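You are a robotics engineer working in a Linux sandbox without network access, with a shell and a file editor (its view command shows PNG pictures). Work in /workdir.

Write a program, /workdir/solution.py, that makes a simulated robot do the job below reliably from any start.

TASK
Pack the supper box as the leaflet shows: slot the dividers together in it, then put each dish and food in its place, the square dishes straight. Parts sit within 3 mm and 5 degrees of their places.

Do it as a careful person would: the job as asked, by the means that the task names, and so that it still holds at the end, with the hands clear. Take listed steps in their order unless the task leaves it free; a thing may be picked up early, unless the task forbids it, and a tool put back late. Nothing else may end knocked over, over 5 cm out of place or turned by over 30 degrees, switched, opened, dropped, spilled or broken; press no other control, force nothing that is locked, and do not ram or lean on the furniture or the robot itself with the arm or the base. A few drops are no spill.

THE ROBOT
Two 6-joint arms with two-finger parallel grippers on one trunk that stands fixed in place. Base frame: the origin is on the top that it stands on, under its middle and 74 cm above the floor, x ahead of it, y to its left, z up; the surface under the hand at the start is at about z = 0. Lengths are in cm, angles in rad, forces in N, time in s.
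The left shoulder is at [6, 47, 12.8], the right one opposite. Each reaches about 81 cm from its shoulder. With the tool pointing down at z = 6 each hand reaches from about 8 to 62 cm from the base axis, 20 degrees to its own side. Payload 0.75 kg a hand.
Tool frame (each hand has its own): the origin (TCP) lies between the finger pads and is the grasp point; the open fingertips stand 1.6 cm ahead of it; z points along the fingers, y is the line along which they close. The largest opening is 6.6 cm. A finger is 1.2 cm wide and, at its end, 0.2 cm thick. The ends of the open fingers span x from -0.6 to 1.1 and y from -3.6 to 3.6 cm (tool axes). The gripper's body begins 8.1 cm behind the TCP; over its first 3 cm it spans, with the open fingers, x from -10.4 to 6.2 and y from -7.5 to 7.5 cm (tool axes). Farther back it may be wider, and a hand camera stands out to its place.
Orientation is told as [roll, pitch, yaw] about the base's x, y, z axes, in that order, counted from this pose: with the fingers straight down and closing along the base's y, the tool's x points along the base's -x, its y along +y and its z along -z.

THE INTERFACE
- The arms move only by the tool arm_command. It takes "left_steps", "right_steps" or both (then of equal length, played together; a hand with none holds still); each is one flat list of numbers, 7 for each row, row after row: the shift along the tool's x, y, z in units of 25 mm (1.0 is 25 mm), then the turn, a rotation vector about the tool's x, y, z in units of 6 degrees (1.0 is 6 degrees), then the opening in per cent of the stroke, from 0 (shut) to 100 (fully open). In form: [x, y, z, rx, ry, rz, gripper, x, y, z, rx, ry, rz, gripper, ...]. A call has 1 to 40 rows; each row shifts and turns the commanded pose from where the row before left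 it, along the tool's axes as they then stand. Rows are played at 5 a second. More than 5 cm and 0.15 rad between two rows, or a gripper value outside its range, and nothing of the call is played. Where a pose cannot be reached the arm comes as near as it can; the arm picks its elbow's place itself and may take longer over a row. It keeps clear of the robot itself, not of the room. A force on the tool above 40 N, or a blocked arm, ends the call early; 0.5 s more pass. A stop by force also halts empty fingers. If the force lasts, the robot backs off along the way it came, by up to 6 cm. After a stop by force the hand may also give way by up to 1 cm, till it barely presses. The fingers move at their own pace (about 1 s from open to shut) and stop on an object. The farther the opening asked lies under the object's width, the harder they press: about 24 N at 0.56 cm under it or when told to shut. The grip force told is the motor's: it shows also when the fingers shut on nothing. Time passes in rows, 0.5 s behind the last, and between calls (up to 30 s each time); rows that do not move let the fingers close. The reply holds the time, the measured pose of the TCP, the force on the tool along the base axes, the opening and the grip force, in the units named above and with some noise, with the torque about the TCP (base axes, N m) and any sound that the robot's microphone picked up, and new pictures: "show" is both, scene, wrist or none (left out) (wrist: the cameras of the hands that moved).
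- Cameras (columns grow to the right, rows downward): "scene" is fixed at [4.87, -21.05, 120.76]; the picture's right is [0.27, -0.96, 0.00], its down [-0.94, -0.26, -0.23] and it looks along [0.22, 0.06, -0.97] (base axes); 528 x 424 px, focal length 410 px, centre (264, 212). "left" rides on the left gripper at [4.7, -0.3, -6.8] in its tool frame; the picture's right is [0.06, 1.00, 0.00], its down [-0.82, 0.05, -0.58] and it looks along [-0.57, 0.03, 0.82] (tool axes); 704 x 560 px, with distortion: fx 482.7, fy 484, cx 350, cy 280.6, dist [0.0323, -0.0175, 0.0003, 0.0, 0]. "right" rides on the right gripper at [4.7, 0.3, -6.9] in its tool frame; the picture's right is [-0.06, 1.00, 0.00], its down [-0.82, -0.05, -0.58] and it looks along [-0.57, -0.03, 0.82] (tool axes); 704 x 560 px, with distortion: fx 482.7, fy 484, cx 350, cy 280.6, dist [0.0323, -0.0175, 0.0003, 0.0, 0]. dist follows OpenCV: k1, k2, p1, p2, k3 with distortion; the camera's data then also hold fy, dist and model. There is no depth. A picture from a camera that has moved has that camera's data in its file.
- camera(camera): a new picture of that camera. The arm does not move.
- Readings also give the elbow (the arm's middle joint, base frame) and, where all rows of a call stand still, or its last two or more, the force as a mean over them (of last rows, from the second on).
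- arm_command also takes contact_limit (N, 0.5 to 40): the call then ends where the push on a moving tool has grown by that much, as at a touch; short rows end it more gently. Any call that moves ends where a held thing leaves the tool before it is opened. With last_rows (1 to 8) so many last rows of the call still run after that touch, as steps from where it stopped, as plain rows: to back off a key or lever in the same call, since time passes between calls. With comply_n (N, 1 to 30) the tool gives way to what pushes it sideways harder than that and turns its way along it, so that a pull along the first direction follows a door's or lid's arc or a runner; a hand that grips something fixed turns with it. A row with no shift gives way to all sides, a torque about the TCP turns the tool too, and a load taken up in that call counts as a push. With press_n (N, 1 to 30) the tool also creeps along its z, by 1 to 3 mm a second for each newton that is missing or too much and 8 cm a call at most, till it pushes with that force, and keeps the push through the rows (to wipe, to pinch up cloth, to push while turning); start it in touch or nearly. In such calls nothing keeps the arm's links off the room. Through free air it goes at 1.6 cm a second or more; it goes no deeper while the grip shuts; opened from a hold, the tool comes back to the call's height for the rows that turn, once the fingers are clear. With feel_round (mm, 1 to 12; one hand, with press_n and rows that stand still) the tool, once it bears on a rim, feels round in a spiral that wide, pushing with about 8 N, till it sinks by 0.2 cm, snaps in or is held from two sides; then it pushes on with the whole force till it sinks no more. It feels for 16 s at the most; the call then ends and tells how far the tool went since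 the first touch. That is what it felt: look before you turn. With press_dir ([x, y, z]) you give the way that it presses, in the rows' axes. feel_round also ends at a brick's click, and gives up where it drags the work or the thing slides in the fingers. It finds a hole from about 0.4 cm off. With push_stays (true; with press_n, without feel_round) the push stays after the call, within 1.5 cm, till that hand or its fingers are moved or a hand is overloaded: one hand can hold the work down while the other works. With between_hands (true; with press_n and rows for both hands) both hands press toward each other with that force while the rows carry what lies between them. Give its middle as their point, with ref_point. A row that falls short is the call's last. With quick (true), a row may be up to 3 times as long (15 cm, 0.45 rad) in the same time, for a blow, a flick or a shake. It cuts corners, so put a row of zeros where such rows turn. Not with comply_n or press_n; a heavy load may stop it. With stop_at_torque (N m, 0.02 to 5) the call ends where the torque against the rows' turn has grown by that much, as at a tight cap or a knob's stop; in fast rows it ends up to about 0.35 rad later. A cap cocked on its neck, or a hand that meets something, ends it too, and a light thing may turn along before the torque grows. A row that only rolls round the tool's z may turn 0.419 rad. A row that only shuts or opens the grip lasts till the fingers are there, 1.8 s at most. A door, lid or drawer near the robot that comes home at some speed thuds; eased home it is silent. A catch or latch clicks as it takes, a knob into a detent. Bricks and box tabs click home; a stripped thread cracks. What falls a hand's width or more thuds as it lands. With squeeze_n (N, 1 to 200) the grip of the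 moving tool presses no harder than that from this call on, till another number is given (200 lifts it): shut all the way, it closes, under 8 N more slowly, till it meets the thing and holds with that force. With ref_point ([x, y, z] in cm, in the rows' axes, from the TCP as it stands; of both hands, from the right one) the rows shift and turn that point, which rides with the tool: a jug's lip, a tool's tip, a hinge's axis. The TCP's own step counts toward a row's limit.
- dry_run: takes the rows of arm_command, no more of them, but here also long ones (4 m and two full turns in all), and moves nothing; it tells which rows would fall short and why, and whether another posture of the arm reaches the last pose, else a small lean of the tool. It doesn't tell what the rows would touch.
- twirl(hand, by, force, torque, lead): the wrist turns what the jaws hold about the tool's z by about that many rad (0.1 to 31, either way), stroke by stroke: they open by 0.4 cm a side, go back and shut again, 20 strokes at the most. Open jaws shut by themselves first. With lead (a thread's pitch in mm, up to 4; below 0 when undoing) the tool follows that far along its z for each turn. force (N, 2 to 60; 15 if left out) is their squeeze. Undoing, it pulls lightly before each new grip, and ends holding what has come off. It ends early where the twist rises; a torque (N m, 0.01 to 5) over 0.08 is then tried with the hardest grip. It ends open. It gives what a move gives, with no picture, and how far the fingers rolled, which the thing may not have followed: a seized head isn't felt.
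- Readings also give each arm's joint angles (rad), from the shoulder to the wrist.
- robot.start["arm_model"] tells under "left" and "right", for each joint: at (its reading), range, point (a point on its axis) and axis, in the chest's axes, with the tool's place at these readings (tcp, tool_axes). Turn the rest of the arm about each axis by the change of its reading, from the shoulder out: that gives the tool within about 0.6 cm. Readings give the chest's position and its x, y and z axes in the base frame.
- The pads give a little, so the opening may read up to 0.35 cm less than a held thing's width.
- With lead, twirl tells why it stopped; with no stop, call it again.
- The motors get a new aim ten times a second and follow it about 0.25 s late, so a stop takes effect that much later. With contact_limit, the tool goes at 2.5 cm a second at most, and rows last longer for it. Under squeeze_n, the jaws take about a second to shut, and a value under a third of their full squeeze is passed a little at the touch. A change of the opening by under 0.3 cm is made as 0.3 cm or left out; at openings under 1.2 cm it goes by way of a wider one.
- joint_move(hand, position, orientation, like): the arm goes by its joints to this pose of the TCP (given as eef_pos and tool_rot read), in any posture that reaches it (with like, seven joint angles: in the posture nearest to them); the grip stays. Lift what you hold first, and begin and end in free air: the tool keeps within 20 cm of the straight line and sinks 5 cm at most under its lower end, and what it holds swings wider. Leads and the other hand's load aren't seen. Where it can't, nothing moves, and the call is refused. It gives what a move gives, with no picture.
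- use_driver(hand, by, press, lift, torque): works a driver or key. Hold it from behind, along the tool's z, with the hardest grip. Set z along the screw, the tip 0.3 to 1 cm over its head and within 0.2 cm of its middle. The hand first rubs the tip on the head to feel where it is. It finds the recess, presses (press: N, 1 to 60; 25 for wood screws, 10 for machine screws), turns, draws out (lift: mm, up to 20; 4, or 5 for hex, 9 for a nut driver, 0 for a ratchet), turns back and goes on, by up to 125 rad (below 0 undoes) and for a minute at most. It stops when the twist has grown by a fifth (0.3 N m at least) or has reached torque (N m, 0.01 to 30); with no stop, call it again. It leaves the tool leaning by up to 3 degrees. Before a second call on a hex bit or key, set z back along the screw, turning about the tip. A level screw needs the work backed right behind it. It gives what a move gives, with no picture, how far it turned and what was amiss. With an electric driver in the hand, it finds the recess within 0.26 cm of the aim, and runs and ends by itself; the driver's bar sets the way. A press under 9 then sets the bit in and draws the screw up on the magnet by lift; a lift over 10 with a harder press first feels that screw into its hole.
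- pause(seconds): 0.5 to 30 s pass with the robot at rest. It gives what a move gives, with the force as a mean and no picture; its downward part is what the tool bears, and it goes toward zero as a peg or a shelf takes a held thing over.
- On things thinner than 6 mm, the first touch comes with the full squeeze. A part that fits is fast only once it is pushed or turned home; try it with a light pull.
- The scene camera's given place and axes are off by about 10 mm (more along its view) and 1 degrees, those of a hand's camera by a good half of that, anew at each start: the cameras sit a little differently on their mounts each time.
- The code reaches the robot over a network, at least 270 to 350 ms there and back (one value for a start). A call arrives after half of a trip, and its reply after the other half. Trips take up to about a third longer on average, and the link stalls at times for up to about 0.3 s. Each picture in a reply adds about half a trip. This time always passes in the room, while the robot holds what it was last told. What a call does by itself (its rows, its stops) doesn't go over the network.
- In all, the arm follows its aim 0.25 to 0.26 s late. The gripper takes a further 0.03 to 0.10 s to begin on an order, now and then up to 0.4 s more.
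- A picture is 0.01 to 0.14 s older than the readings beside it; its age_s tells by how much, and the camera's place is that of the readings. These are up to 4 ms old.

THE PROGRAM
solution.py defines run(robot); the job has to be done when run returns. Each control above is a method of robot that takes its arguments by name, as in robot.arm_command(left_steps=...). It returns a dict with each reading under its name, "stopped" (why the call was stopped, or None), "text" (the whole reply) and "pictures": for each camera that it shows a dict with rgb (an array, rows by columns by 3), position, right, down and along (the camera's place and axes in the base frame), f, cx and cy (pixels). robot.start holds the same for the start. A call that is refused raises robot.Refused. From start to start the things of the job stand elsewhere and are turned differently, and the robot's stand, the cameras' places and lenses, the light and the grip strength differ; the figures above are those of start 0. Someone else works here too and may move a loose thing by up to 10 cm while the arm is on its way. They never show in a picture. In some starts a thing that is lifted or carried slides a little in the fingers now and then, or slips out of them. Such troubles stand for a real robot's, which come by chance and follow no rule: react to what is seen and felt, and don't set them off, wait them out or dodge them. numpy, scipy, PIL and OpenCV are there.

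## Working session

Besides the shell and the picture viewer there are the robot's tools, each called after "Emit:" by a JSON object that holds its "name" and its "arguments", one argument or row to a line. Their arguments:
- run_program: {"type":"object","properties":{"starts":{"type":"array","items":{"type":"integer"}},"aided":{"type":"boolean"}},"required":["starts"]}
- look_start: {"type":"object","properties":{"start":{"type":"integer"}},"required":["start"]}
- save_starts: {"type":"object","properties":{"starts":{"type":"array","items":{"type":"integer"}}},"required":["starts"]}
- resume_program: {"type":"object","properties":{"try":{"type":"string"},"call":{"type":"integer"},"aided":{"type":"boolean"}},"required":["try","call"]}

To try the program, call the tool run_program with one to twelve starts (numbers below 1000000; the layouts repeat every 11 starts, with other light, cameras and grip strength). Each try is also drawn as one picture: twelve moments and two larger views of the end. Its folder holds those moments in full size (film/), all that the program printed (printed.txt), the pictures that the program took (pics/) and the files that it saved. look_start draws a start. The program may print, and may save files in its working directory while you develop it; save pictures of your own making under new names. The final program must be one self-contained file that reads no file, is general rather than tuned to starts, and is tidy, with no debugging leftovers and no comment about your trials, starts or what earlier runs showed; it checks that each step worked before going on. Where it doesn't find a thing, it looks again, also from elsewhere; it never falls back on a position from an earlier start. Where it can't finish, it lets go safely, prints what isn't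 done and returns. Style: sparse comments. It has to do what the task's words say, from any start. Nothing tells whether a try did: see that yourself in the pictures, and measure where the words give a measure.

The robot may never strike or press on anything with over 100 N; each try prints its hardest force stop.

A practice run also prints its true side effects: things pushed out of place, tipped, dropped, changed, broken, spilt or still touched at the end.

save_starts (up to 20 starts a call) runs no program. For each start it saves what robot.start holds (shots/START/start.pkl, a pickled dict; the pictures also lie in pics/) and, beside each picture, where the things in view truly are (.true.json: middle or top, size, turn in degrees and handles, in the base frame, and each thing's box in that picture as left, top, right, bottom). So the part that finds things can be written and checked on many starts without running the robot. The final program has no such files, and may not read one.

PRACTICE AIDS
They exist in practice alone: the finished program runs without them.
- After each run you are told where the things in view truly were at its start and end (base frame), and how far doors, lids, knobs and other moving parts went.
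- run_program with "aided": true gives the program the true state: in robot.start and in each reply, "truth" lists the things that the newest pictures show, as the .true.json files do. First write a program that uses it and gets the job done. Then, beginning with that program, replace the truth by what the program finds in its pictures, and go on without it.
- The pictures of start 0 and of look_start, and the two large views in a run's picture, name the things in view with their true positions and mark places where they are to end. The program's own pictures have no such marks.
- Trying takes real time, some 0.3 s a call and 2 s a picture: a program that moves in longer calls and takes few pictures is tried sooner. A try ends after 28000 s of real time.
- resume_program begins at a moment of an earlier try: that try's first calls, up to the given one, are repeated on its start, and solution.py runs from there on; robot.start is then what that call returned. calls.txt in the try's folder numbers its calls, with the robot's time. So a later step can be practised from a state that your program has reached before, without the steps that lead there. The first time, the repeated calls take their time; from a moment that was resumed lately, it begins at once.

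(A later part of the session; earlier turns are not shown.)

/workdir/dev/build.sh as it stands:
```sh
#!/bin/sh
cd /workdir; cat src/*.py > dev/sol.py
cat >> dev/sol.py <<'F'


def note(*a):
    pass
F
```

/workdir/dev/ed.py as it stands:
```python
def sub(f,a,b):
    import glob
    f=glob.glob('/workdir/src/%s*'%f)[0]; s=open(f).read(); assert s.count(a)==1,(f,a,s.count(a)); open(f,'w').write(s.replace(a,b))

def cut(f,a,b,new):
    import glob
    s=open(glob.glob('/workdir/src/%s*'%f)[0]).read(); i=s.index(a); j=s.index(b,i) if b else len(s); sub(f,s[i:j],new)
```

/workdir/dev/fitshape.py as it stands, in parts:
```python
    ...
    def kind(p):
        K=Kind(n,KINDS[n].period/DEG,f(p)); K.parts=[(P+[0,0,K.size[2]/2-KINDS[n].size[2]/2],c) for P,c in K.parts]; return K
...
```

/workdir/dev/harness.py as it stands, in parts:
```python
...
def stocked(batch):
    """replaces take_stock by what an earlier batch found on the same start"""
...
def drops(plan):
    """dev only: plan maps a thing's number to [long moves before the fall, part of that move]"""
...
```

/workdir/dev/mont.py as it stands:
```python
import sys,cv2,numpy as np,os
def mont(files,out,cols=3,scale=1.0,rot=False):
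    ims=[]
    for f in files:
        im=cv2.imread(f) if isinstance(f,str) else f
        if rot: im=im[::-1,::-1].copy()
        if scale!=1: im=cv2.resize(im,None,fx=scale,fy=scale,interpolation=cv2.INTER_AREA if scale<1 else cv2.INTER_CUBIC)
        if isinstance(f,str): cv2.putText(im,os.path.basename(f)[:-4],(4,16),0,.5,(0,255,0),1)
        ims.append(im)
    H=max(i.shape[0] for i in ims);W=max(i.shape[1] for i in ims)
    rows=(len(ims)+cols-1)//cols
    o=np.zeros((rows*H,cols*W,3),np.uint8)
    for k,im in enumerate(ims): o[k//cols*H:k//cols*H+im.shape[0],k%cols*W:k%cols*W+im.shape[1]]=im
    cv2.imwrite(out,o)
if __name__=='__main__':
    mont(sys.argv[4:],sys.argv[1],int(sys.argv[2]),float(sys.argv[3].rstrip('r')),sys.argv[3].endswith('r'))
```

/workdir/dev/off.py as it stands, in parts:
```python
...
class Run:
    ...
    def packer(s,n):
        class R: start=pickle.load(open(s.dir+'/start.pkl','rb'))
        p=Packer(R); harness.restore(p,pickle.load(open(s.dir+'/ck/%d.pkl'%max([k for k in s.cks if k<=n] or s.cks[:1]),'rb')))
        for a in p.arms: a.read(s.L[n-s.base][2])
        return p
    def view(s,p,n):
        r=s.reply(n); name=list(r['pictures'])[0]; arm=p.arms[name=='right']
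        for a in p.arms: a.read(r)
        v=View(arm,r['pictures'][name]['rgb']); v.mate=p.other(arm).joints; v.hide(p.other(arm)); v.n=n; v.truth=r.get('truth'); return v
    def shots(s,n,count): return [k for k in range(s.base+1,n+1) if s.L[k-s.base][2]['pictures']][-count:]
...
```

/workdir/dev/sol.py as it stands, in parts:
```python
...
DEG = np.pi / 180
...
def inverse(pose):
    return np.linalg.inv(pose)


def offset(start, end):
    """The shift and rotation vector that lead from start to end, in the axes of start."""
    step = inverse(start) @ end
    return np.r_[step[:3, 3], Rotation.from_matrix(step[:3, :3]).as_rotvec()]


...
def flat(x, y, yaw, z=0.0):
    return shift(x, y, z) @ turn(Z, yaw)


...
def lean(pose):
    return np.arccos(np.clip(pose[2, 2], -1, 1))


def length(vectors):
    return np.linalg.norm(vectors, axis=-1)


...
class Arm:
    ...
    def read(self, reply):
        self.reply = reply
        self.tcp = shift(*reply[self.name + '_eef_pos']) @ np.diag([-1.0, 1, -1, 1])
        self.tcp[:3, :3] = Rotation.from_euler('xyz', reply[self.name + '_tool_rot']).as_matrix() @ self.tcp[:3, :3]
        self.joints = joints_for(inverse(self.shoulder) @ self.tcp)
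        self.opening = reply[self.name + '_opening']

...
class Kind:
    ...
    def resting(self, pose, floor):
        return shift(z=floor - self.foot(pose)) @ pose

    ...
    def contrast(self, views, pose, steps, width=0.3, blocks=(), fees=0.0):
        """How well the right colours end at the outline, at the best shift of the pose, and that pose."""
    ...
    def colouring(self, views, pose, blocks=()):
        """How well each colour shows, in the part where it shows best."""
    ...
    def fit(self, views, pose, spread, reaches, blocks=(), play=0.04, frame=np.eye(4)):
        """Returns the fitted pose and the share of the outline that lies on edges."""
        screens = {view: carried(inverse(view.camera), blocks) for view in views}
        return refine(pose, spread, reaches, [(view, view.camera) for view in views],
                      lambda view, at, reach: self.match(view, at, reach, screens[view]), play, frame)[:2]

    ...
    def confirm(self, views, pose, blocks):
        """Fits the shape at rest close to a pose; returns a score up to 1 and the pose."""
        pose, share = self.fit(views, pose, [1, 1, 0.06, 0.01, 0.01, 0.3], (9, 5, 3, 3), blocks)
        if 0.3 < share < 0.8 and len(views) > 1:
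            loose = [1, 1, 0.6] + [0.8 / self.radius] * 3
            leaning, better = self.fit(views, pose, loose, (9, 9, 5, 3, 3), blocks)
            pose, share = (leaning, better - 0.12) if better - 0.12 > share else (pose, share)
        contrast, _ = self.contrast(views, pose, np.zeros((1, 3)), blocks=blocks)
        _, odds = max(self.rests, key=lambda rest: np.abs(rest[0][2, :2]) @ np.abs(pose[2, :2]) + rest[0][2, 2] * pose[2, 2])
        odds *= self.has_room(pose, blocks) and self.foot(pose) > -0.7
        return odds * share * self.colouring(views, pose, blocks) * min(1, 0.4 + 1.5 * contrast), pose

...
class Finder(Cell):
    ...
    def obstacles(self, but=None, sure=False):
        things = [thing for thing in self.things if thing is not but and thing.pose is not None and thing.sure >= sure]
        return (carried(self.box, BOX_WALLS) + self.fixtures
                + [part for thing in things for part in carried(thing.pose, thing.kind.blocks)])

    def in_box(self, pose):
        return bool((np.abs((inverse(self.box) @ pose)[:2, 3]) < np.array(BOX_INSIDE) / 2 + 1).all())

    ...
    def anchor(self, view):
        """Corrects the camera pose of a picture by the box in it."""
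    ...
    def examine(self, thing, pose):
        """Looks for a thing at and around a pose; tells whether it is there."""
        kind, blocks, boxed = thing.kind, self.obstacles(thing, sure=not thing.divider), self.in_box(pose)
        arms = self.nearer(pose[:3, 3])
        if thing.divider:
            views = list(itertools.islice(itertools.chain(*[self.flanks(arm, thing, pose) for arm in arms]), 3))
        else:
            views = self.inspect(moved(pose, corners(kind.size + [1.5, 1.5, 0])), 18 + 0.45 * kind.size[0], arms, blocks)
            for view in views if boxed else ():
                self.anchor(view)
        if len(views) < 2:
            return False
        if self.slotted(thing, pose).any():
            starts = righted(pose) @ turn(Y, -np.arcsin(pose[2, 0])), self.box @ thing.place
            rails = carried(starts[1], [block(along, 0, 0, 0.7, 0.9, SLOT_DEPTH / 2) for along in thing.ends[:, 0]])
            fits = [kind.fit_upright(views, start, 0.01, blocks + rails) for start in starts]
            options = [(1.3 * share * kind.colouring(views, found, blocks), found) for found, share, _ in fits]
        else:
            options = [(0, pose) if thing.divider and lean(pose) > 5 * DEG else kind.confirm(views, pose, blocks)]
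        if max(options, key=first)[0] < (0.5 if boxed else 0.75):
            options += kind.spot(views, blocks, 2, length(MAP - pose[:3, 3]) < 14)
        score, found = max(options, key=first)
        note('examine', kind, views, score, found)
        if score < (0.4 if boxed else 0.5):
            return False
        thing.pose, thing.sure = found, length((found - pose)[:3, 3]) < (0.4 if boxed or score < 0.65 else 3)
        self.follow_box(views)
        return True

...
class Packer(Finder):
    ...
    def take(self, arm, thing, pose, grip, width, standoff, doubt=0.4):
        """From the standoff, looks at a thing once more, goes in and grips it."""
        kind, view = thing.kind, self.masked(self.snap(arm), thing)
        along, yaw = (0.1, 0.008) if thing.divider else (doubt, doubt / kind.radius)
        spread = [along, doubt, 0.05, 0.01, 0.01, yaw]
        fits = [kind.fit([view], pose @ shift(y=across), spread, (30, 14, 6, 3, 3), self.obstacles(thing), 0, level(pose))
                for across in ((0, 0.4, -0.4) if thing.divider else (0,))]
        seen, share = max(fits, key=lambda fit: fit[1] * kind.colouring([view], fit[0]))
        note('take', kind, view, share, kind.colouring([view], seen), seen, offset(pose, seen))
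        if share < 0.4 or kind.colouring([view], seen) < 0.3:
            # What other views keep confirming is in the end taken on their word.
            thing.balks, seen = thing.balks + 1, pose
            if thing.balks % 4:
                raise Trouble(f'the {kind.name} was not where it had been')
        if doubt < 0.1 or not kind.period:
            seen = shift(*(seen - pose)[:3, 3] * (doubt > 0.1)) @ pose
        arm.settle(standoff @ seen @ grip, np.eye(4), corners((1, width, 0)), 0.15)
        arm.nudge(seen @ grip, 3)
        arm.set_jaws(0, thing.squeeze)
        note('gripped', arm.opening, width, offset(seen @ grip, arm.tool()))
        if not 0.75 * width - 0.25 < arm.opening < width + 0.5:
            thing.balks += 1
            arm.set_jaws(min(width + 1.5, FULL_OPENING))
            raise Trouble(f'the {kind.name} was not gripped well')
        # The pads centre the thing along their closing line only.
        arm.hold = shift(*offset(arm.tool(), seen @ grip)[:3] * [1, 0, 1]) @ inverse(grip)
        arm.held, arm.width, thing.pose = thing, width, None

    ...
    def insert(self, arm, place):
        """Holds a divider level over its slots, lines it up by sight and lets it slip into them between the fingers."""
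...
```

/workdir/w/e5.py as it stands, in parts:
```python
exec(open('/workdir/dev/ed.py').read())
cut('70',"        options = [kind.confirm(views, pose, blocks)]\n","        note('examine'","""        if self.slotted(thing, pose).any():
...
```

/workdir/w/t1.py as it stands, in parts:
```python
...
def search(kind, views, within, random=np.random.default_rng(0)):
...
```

View /tmp/m.png

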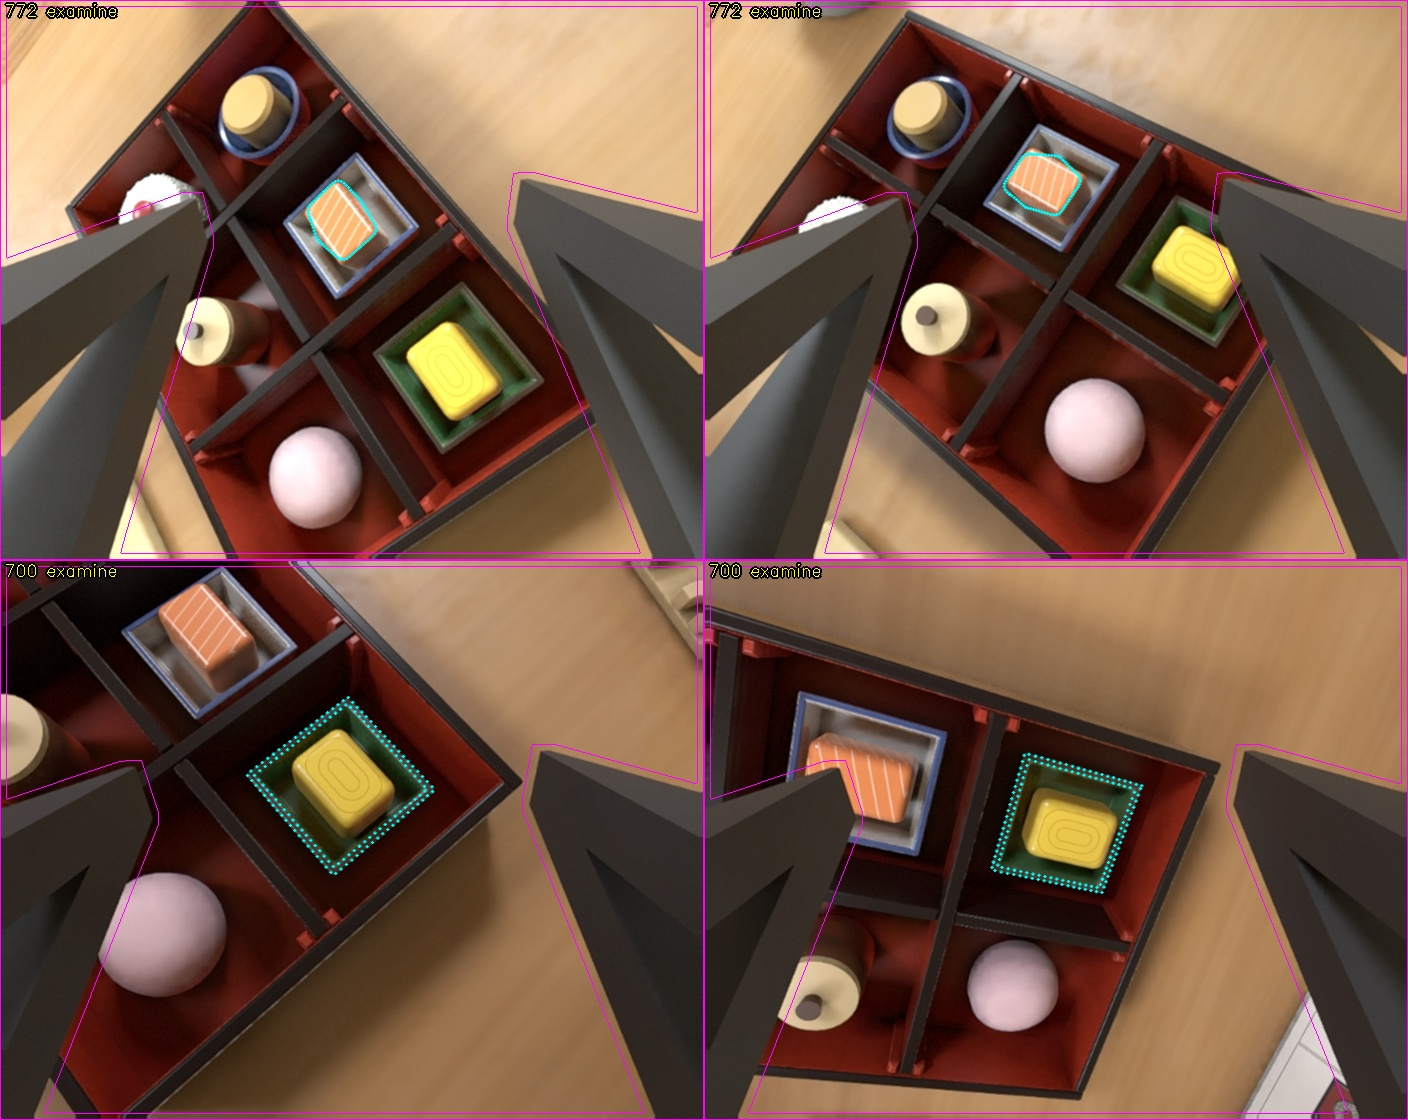

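```bash
cd /workdir; cat > /tmp/a.py <<'E'
import re,glob,numpy as np,collections
S=collections.defaultdict(list)
for d in sorted(glob.glob('/workdir/runs/05[0-6]_*')):
    L=open(d+'/log.txt').read().split('\n')
    for i,l in enumerate(L):
        m=re.search(r'^(\d+) \S+ \S+ examine ([a-z ]+) (\S+) <(\S+) (\S+) (\S+) y(\S+) t(\S+)> TRUE d\[([^\]]*)\] y(\S+) t(\d+)',l)
        if not m or 'divider' in m[2]: continue
        sc,t,tt=float(m[3]),float(m[8]),float(m[11]); dd=np.array(m[9].split(),float)
        off=lambda t:min(t,abs(t-90),180-t)
        if sc>.4 and (off(t)>4 or off(tt)>4) and np.abs(dd).max()<2: print(d[-12:],m[1],m[2],sc,'t',t,'true',tt,dd)
        if 'anchor' in L[i-1] and sc>.4 and np.abs(dd).max()<1 and off(t)<4: S[m[2]].append(np.r_[dd,sc])
for k,v in S.items():
    v=np.array(v); r=np.hypot(v[:,0],v[:,1]); print('%-11s n%3d rms %.3f p95 %.2f max %.2f  z %.2f+-%.2f score min %.2f mean %.2f'%(k,len(v),np.sqrt((r**2).mean()),np.percentile(r,95),r.max(),v[:,2].mean(),v[:,2].std(),v[:,3].min(),v[:,3].mean()))
E
python3 /tmp/a.py
```

```text
/050_start70 93 rice cake 0.95 t 18.8 true 19.0 [ 0.11  0.03 -0.11]
/050_start71 813 salmon 0.83 t 10.8 true 0.0 [0.41 0.01 0.47]
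/050_start75 73 omelette 0.98 t 25.2 true 25.0 [-0.12  0.1   0.01]
/050_start75 770 blue bowl 0.52 t 12.4 true 0.0 [ 0.03 -0.05  0.05]
/050_start75 928 blue bowl 0.59 t 8.1 true 0.0 [0.08 0.09 0.21]
/050_start75 1019 blue bowl 0.5 t 5.0 true 0.0 [-0.16  0.21  0.64]
/050_start75 1023 blue bowl 0.71 t 4.5 true 0.0 [-0.13 -0.05  0.36]Traceback (most recent call last):
  File "/tmp/a.py", line 4, in <module>
    L=open(d+'/log.txt').read().split('\n')
      ~~~~^^^^^^^^^^^^^^
FileNotFoundError: [Errno 2] No such file or directory: '/workdir/runs/053_start77/log.txt'
```

```bash
cd /workdir; sed -i 's/05\[0-6\]_/05[0124-9]_/' /tmp/a.py; python3 /tmp/a.py
```

```text
/050_start70 93 rice cake 0.95 t 18.8 true 19.0 [ 0.11  0.03 -0.11]
/050_start71 813 salmon 0.83 t 10.8 true 0.0 [0.41 0.01 0.47]
/050_start75 73 omelette 0.98 t 25.2 true 25.0 [-0.12  0.1   0.01]
/050_start75 770 blue bowl 0.52 t 12.4 true 0.0 [ 0.03 -0.05  0.05]
/050_start75 928 blue bowl 0.59 t 8.1 true 0.0 [0.08 0.09 0.21]
/050_start75 1019 blue bowl 0.5 t 5.0 true 0.0 [-0.16  0.21  0.64]
/050_start75 1023 blue bowl 0.71 t 4.5 true 0.0 [-0.13 -0.05  0.36]
/054_start79 677 salmon 0.45 t 80.4 true 0.0 [ 0.74  0.1  -0.11]
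/054_start81 93 rice cake 0.93 t 19.0 true 19.0 [ 0.26  0.08 -0.09]
/054_start83 815 salmon 0.81 t 5.7 true 0.0 [ 0.1  -0.07 -0.18]
/054_start86 73 omelette 0.91 t 25.3 true 25.0 [-0.07  0.03  0.01]
/054_start87 667 radish 0.76 t 8.1 true 0.0 [-0.13 -0.23  0.14]
/054_start87 691 radish 0.67 t 4.7 true 0.0 [-0.22 -0.08  0.08]
/054_start87 833 radish 0.89 t 5.5 true 0.0 [-0.23 -0.07  0.05]
/055_start90 795 white dish 0.45 t 25.4 true 30.0 [ 0.27 -0.11  0.03]
/055_start90 831 white dish 0.41 t 179.9 true 30.0 [ 0.14 -0.03  1.05]
/055_start90 1004 white dish 0.45 t 147.2 true 30.0 [ 0.15 -0.17 -0.16]
/055_start90 1088 white dish 0.43 t 147.5 true 30.0 [ 0.11 -0.05 -0.18]
/055_start90 1234 white dish 0.44 t 148.7 true 30.0 [-0.03 -0.04 -0.04]
/055_start90 1340 white dish 0.42 t 148.1 true 30.0 [ 0.03 -0.31 -0.02]
/055_start92 94 rice cake 0.9 t 19.3 true 19.0 [ 0.21  0.12 -0.02]
/055_start92 780 radish 0.83 t 15.8 true 0.0 [0.23 0.17 0.06]
/055_start93 819 radish 0.78 t 13.9 true 0.0 [-0.13 -0.32  0.16]
/055_start97 73 omelette 0.92 t 25.8 true 25.0 [ 0.01 -0.07 -0.09]
/055_start97 783 salmon 0.57 t 4.5 true 0.0 [0.82 0.01 0.08]
056_start103 93 rice cake 0.91 t 19.0 true 19.0 [ 0.4   0.2  -0.04]
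056_start106 714 salmon 0.76 t 5.0 true 0.0 [0.04 0.01 0.04]
/056_start90 772 salmon 0.52 t 36.8 true 0.0 [ 0.62  0.01 -0.02]
/056_start90 776 salmon 0.7 t 38.2 true 0.0 [ 0.26 -0.   -0.33]
/056_start90 780 salmon 0.71 t 38.1 true 0.0 [ 0.06  0.03 -0.19]
/056_start90 791 salmon 0.66 t 38.4 true 0.0 [ 0.15  0.04 -0.24]
/056_start90 802 salmon 0.61 t 38.4 true 0.0 [ 0.02  0.02 -0.15]
/056_start90 813 salmon 0.61 t 37.5 true 0.0 [-0.13  0.03  0.04]
/056_start99 714 salmon 0.81 t 5.7 true 0.0 [0.12 0.08 0.21]
/056_start99 850 salmon 0.98 t 5.0 true 0.0 [0.02 0.1  0.09]
green dish  n 90 rms 0.089 p95 0.15 max 0.18  z -0.04+-0.03 score min 0.55 mean 0.79
white dish  n 91 rms 0.064 p95 0.11 max 0.14  z -0.07+-0.03 score min 0.73 mean 0.87
blue bowl   n 91 rms 0.082 p95 0.14 max 0.26  z -0.00+-0.05 score min 0.46 mean 0.83
omelette    n 86 rms 0.084 p95 0.14 max 0.16  z -0.07+-0.03 score min 0.75 mean 0.94
salmon      n 83 rms 0.080 p95 0.14 max 0.18  z 0.01+-0.03 score min 0.41 mean 0.84
radish      n 83 rms 0.090 p95 0.15 max 0.18  z -0.02+-0.05 score min 0.77 mean 0.87
bean sweet  n 98 rms 0.096 p95 0.18 max 0.20  z -0.04+-0.05 score min 0.80 mean 0.94
soy pot     n 87 rms 0.073 p95 0.12 max 0.17  z 0.02+-0.02 score min 0.62 mean 0.87
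rice cake   n 86 rms 0.086 p95 0.16 max 0.17  z 0.00+-0.04 score min 0.71 mean 0.83
```

```bash
cd /workdir; cat > /tmp/b.py <<'E'
exec(open('/workdir/dev/off.py').read())
import re
sol.note=lambda *a:None
C='''050_start70 93;050_start71 813;050_start75 73;050_start75 770;050_start75 928;050_start75 1019;054_start79 677;054_start81 93;054_start83 815;054_start86 73;054_start87 667;054_start87 691;054_start87 833;055_start90 795;055_start90 1004;055_start92 94;055_start92 780;055_start93 819;055_start97 73;055_start97 783;056_start103 93;056_start106 714;056_start90 772;056_start90 776;056_start90 780;056_start99 714;056_start99 850'''
for c in C.split(';'):
    name,n=c.split(); n=int(n); R=Run(name); p=R.packer(n-1)
    l=[l for l in open(R.dir+'/log.txt') if l.startswith('%d '%n) and ' examine ' in l][0]
    m=re.search(r'examine ([a-z ]+) (\S+) <(\S+) (\S+) (\S+) y(\S+) t(\S+)> TRUE d\[([^\]]*)\] y(\S+) t(\d+)',l)
    t=[t for t in p.things if t.kind.name==m[1]][0]; kind=t.kind
    pose=flat(float(m[3]),float(m[4]),float(m[6])*DEG,float(m[5])); boxed=p.in_box(pose)
    V=[R.view(p,k) for k in R.shots(n,2)]
    if boxed:
        for v in V: p.anchor(v)
        pose=min(p.box@t.place@t.spins,key=lambda q:length(offset(q,pose)[3:]))
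    else: pose=kind.resting(pose,0.6)
    bl=p.obstacles(t,sure=True)
    a,sa=kind.fit(V,pose,[1,1,.06,.01,.01,.3],(9,5,3,3),bl)
    b,sb=kind.fit(V,a,[1,1,.6]+[.8/kind.radius]*3,(9,9,5,3,3),bl)
    a2,sa2=kind.fit(V,pose,[1,1,.06,.01,.01,.3],(4,3,3),bl)
    ct=lambda q:kind.contrast(V,q,np.zeros((1,3)),blocks=bl)[0]
    print('%-18s %-11s true t%2s | tight %.2f c%.2f %s | short %.2f c%.2f %s | loose %.2f c%.2f t%4.1f %s'%(c,kind.name,m[10],sa,ct(a),(a-pose)[:3,3],sa2,ct(a2),(a2-pose)[:3,3],sb,ct(b),lean(inverse(a)@b)/DEG,(b-pose)[:3,3]))
E
python3 /tmp/b.py
```

```text
050_start70 93     rice cake   true t19 | tight 0.54 c0.82 [-0.09  0.04 -0.02] | short 0.56 c0.82 [-0.09  0.04 -0.02] | loose 0.93 c0.99 t17.4 [-0.    0.    0.24]
050_start71 813    salmon      true t 0 | tight 0.72 c0.79 [ 0.04  0.07 -0.01] | short 0.72 c0.76 [0.04 0.05 0.02] | loose 0.92 c0.80 t10.4 [ 0.01  0.36 -0.59]
050_start75 73     omelette    true t25 | tight 0.34 c0.69 [ 0.01 -0.05  0.14] | short 0.37 c0.60 [ 0.   -0.1   0.06] | loose 0.98 c0.79 t24.5 [-0.   -0.    0.31]
050_start75 770    blue bowl   true t 0 | tight 0.29 c0.28 [-0.04 -0.09  0.16] | short 0.27 c0.25 [-0.02 -0.04  0.17] | loose 0.45 c0.41 t28.4 [ 0.37 -0.21  2.31]
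050_start75 928    blue bowl   true t 0 | tight 0.29 c0.29 [-0.06 -0.32  0.12] | short 0.26 c0.28 [-0.08 -0.18  0.11] | loose 0.66 c0.77 t 9.3 [ 0.33 -0.2   2.7 ]
050_start75 1019   blue bowl   true t 0 | tight 0.29 c0.26 [-0.05  0.21 -0.03] | short 0.23 c0.27 [-0.02  0.16  0.01] | loose 0.28 c0.30 t32.8 [-0.21  0.75  1.59]
054_start79 677    salmon      true t 0 | tight 0.71 c0.38 [ 0.01 -0.    0.03] | short 0.70 c0.38 [ 0.01 -0.    0.04] | loose 0.73 c0.35 t 2.0 [ 0.04 -0.02  0.09]
054_start81 93     rice cake   true t19 | tight 0.47 c0.74 [-0.15  0.    0.14] | short 0.43 c0.74 [-0.09 -0.01  0.12] | loose 0.95 c0.88 t17.0 [ 0.   -0.    0.22]
054_start83 815    salmon      true t 0 | tight 0.78 c0.59 [-0.    0.08  0.02] | short 0.78 c0.59 [-0.    0.09  0.01] | loose 0.93 c0.69 t 4.8 [-0.05 -0.06  0.21]
054_start86 73     omelette    true t25 | tight 0.43 c0.62 [-0.03 -0.05  0.11] | short 0.46 c0.63 [-0.04 -0.06  0.11] | loose 0.91 c0.74 t25.0 [0.   0.01 0.35]
054_start87 667    radish      true t 0 | tight 0.73 c0.91 [ 0.01  0.08 -0.04] | short 0.76 c0.91 [ 0.01  0.08 -0.04] | loose 0.88 c0.98 t 6.2 [ 0.09  0.16 -0.11]
054_start87 691    radish      true t 0 | tight 0.70 c0.88 [ 0.02  0.02 -0.01] | short 0.69 c0.88 [ 0.03  0.02 -0.01] | loose 0.79 c0.92 t 3.7 [ 0.09  0.03 -0.06]
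054_start87 833    radish      true t 0 | tight 0.78 c0.89 [0.02 0.01 0.01] | short 0.78 c0.90 [0.02 0.01 0.01] | loose 0.88 c0.99 t 6.9 [0.11 0.01 0.09]
055_start90 795    white dish  true t30 | tight 0.49 c0.62 [ 0.01  0.03 -0.14] | short 0.47 c0.57 [ 0.04  0.01 -0.1 ] | loose 0.56 c0.84 t23.4 [-0.01 -0.01  0.46]
055_start90 1004   white dish  true t30 | tight 0.37 c0.32 [ 0.03 -0.01  0.01] | short 0.39 c0.31 [ 0.03 -0.01 -0.  ] | loose 0.38 c0.46 t15.6 [-0.27 -0.36  0.2 ]
055_start92 94     rice cake   true t19 | tight 0.35 c0.70 [-0.16  0.01  0.12] | short 0.37 c0.67 [-0.04 -0.05  0.07] | loose 0.93 c0.82 t17.6 [ 0.01 -0.    0.15]
055_start92 780    radish      true t 0 | tight 0.72 c0.87 [ 0.12 -0.07  0.03] | short 0.71 c0.88 [ 0.12 -0.06  0.03] | loose 0.91 c1.00 t14.0 [ 0.43 -0.09 -0.03]
055_start93 819    radish      true t 0 | tight 0.78 c0.85 [ 0.05 -0.06  0.02] | short 0.76 c0.85 [ 0.04 -0.06  0.02] | loose 0.88 c0.96 t12.5 [ 0.17  0.18 -0.16]
055_start97 73     omelette    true t25 | tight 0.44 c0.67 [-0.03 -0.07  0.11] | short 0.48 c0.63 [-0.04 -0.07  0.1 ] | loose 0.92 c0.75 t24.6 [ 0.   -0.    0.34]
055_start97 783    salmon      true t 0 | tight 0.92 c0.70 [ 0.02 -0.03  0.04] | short 0.92 c0.70 [ 0.02 -0.03  0.04] | loose 0.92 c0.71 t 1.7 [ 0.02 -0.02  0.08]
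056_start103 93    rice cake   true t19 | tight 0.42 c0.70 [-0.11 -0.05  0.03] | short 0.44 c0.69 [-0.03 -0.01  0.03] | loose 0.89 c0.88 t17.9 [-0.01  0.01  0.09]
056_start106 714   salmon      true t 0 | tight 0.64 c0.64 [-0.08  0.02 -0.  ] | short 0.63 c0.64 [-0.08  0.02 -0.  ] | loose 0.71 c0.70 t 4.1 [-0.07  0.16 -0.24]
056_start90 772    salmon      true t 0 | tight 0.74 c0.31 [ 0.05 -0.05  0.08] | short 0.74 c0.30 [ 0.05 -0.05  0.08] | loose 0.72 c0.29 t 0.8 [ 0.13 -0.05  0.24]
056_start90 776    salmon      true t 0 | tight 1.00 c0.48 [-0.   -0.04  0.03] | short 1.00 c0.48 [-0.   -0.04  0.03] | loose 1.00 c0.48 t 1.2 [-0.01 -0.04  0.05]
056_start90 780    salmon      true t 0 | tight 0.97 c0.57 [ 0.03 -0.04 -0.  ] | short 0.96 c0.57 [ 0.03 -0.04 -0.  ] | loose 0.83 c0.58 t 5.1 [ 0.05 -0.11 -0.07]
056_start99 714    salmon      true t 0 | tight 0.79 c0.74 [-0.01  0.07 -0.07] | short 0.83 c0.73 [-0.01  0.06 -0.08] | loose 0.93 c0.68 t 5.3 [-0.    0.03 -0.18]
056_start99 850    salmon      true t 0 | tight 0.99 c0.64 [-0.03  0.11  0.03] | short 0.99 c0.65 [-0.03  0.11  0.03] | loose 0.99 c0.64 t 0.5 [-0.03  0.11  0.04]
```

```bash
cd /workdir; cat > /tmp/e.py <<'E'
exec(open('/workdir/dev/ed.py').read())
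sub('50','if 0.3 < share < 0.8 and','if 0.3 < share < 0.65 and')
sub('70','''        else:
            options = [(0, pose) if thing.divider and lean(pose) > 5 * DEG else kind.confirm(views, pose, blocks)]
''','''        elif thing.divider:
            options = [(0, pose) if lean(pose) > 5 * DEG else kind.confirm(views, pose, blocks)]
        else:
            options = [kind.confirm(views, start, blocks) for start in (pose, self.box @ thing.place)[:1 + boxed]]
''')
sub('80','if share < 0.4 or kind.colouring([view], seen) < 0.3:','if share < (0.7 if kind.colouring([view], seen) < 0.3 else 0.4):')
E
python3 /tmp/e.py; sh dev/build.sh; cat > /tmp/a.py <<'E'
exec(open('/workdir/dev/off.py').read())
for d in sorted(glob.glob('/workdir/runs/0[3-5]*')):
    if not os.path.exists(d+'/log.txt'): continue
    ls=[l for l in open(d+'/log.txt') if 'left the tool' in l]
    if not ls: continue
    R=Run(os.path.basename(d))
    for l in ls:
        n=int(l.split()[0]); h='left' if 'the left arm' in l else 'right'
        try: r=R.L[n-R.base][2]; r0=R.L[n-1-R.base][2]
        except: continue
        print(d[-12:],n,l.split('Packing the')[-1].split(':')[0],r0[h+'_eef_pos'],r[h+'_eef_pos'])
E
python3 /tmp/a.py
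```

```text
/035_start44 191  short divider [39.82, 25.37, 3.61] [39.75, 25.22, 10.72]
/037_start44 209 209 t528 r20 PRINT Lifting the hand [39.65, 24.76, 3.23] [39.84, 24.63, 4.95]
/039_start60 565  blue bowl [9.27, 5.94, 3.1] [9.22, 6.16, 8.26]
/039_start60 757  soy pot [45.13, -36.7, 3.45] [45.15, -36.55, 7.69]
/039_start61 483  long divider [39.77, -8.93, 10.27] [39.78, -8.65, 9.42]
/039_start62 1076  long divider [29.3, -14.63, 10.47] [29.31, -14.65, 10.38]
/039_start63 627  bean sweet [20.65, -36.53, 10.16] [31.45, 1.22, 9.93]
/046_start61 16  long divider [52.41, 21.84, 11.72] [44.5, 3.81, 11.89]
/046_start65 118  short divider [40.58, 23.82, 3.92] [40.84, 23.95, 10.74]
/050_start67 566  bean sweet [17.57, -0.04, 2.2] [17.64, -0.09, 10.03]
/050_start69 108  long divider [52.7, 17.05, 4.13] [52.61, 17.13, 9.28]
/050_start70 669  bean sweet [18.34, -28.19, 2.48] [18.52, -28.16, 10.25]
/050_start74 384  white dish [16.21, 30.81, 2.48] [16.31, 30.73, 10.24]
/050_start74 597  bean sweet [20.69, -36.14, 2.47] [20.94, -36.18, 7.36]
/055_start90 568  white dish [26.88, -9.69, 3.84] [26.99, -9.59, 5.53]
/055_start92 371  green dish [14.36, 30.89, 2.64] [14.28, 31.08, 9.99]
/055_start93 352  short divider [33.19, 16.85, 10.91] [32.28, 6.35, 14.44]
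/055_start93 521  short divider [37.64, 6.75, 2.44] [37.65, 6.94, 5.77]
/056_start89 693  soy pot [33.37, -22.12, 4.66] [33.41, -22.17, 8.22]
```

```bash
cd /workdir; cat > solution.py <<'E'
import sys; sys.path.insert(0,'/workdir/dev'); import harness, numpy as np
def run(robot):
    g=np.random.default_rng(int(robot.start['pictures']['scene']['rgb'].sum()))
    harness.stocked('05[56]'); harness.drops({int(k):[1,g.uniform(.1,1)] for k in g.choice(range(3,12),4,replace=False)})
    harness.go(robot,troubles=20)
E
```

```text
(no output)
```

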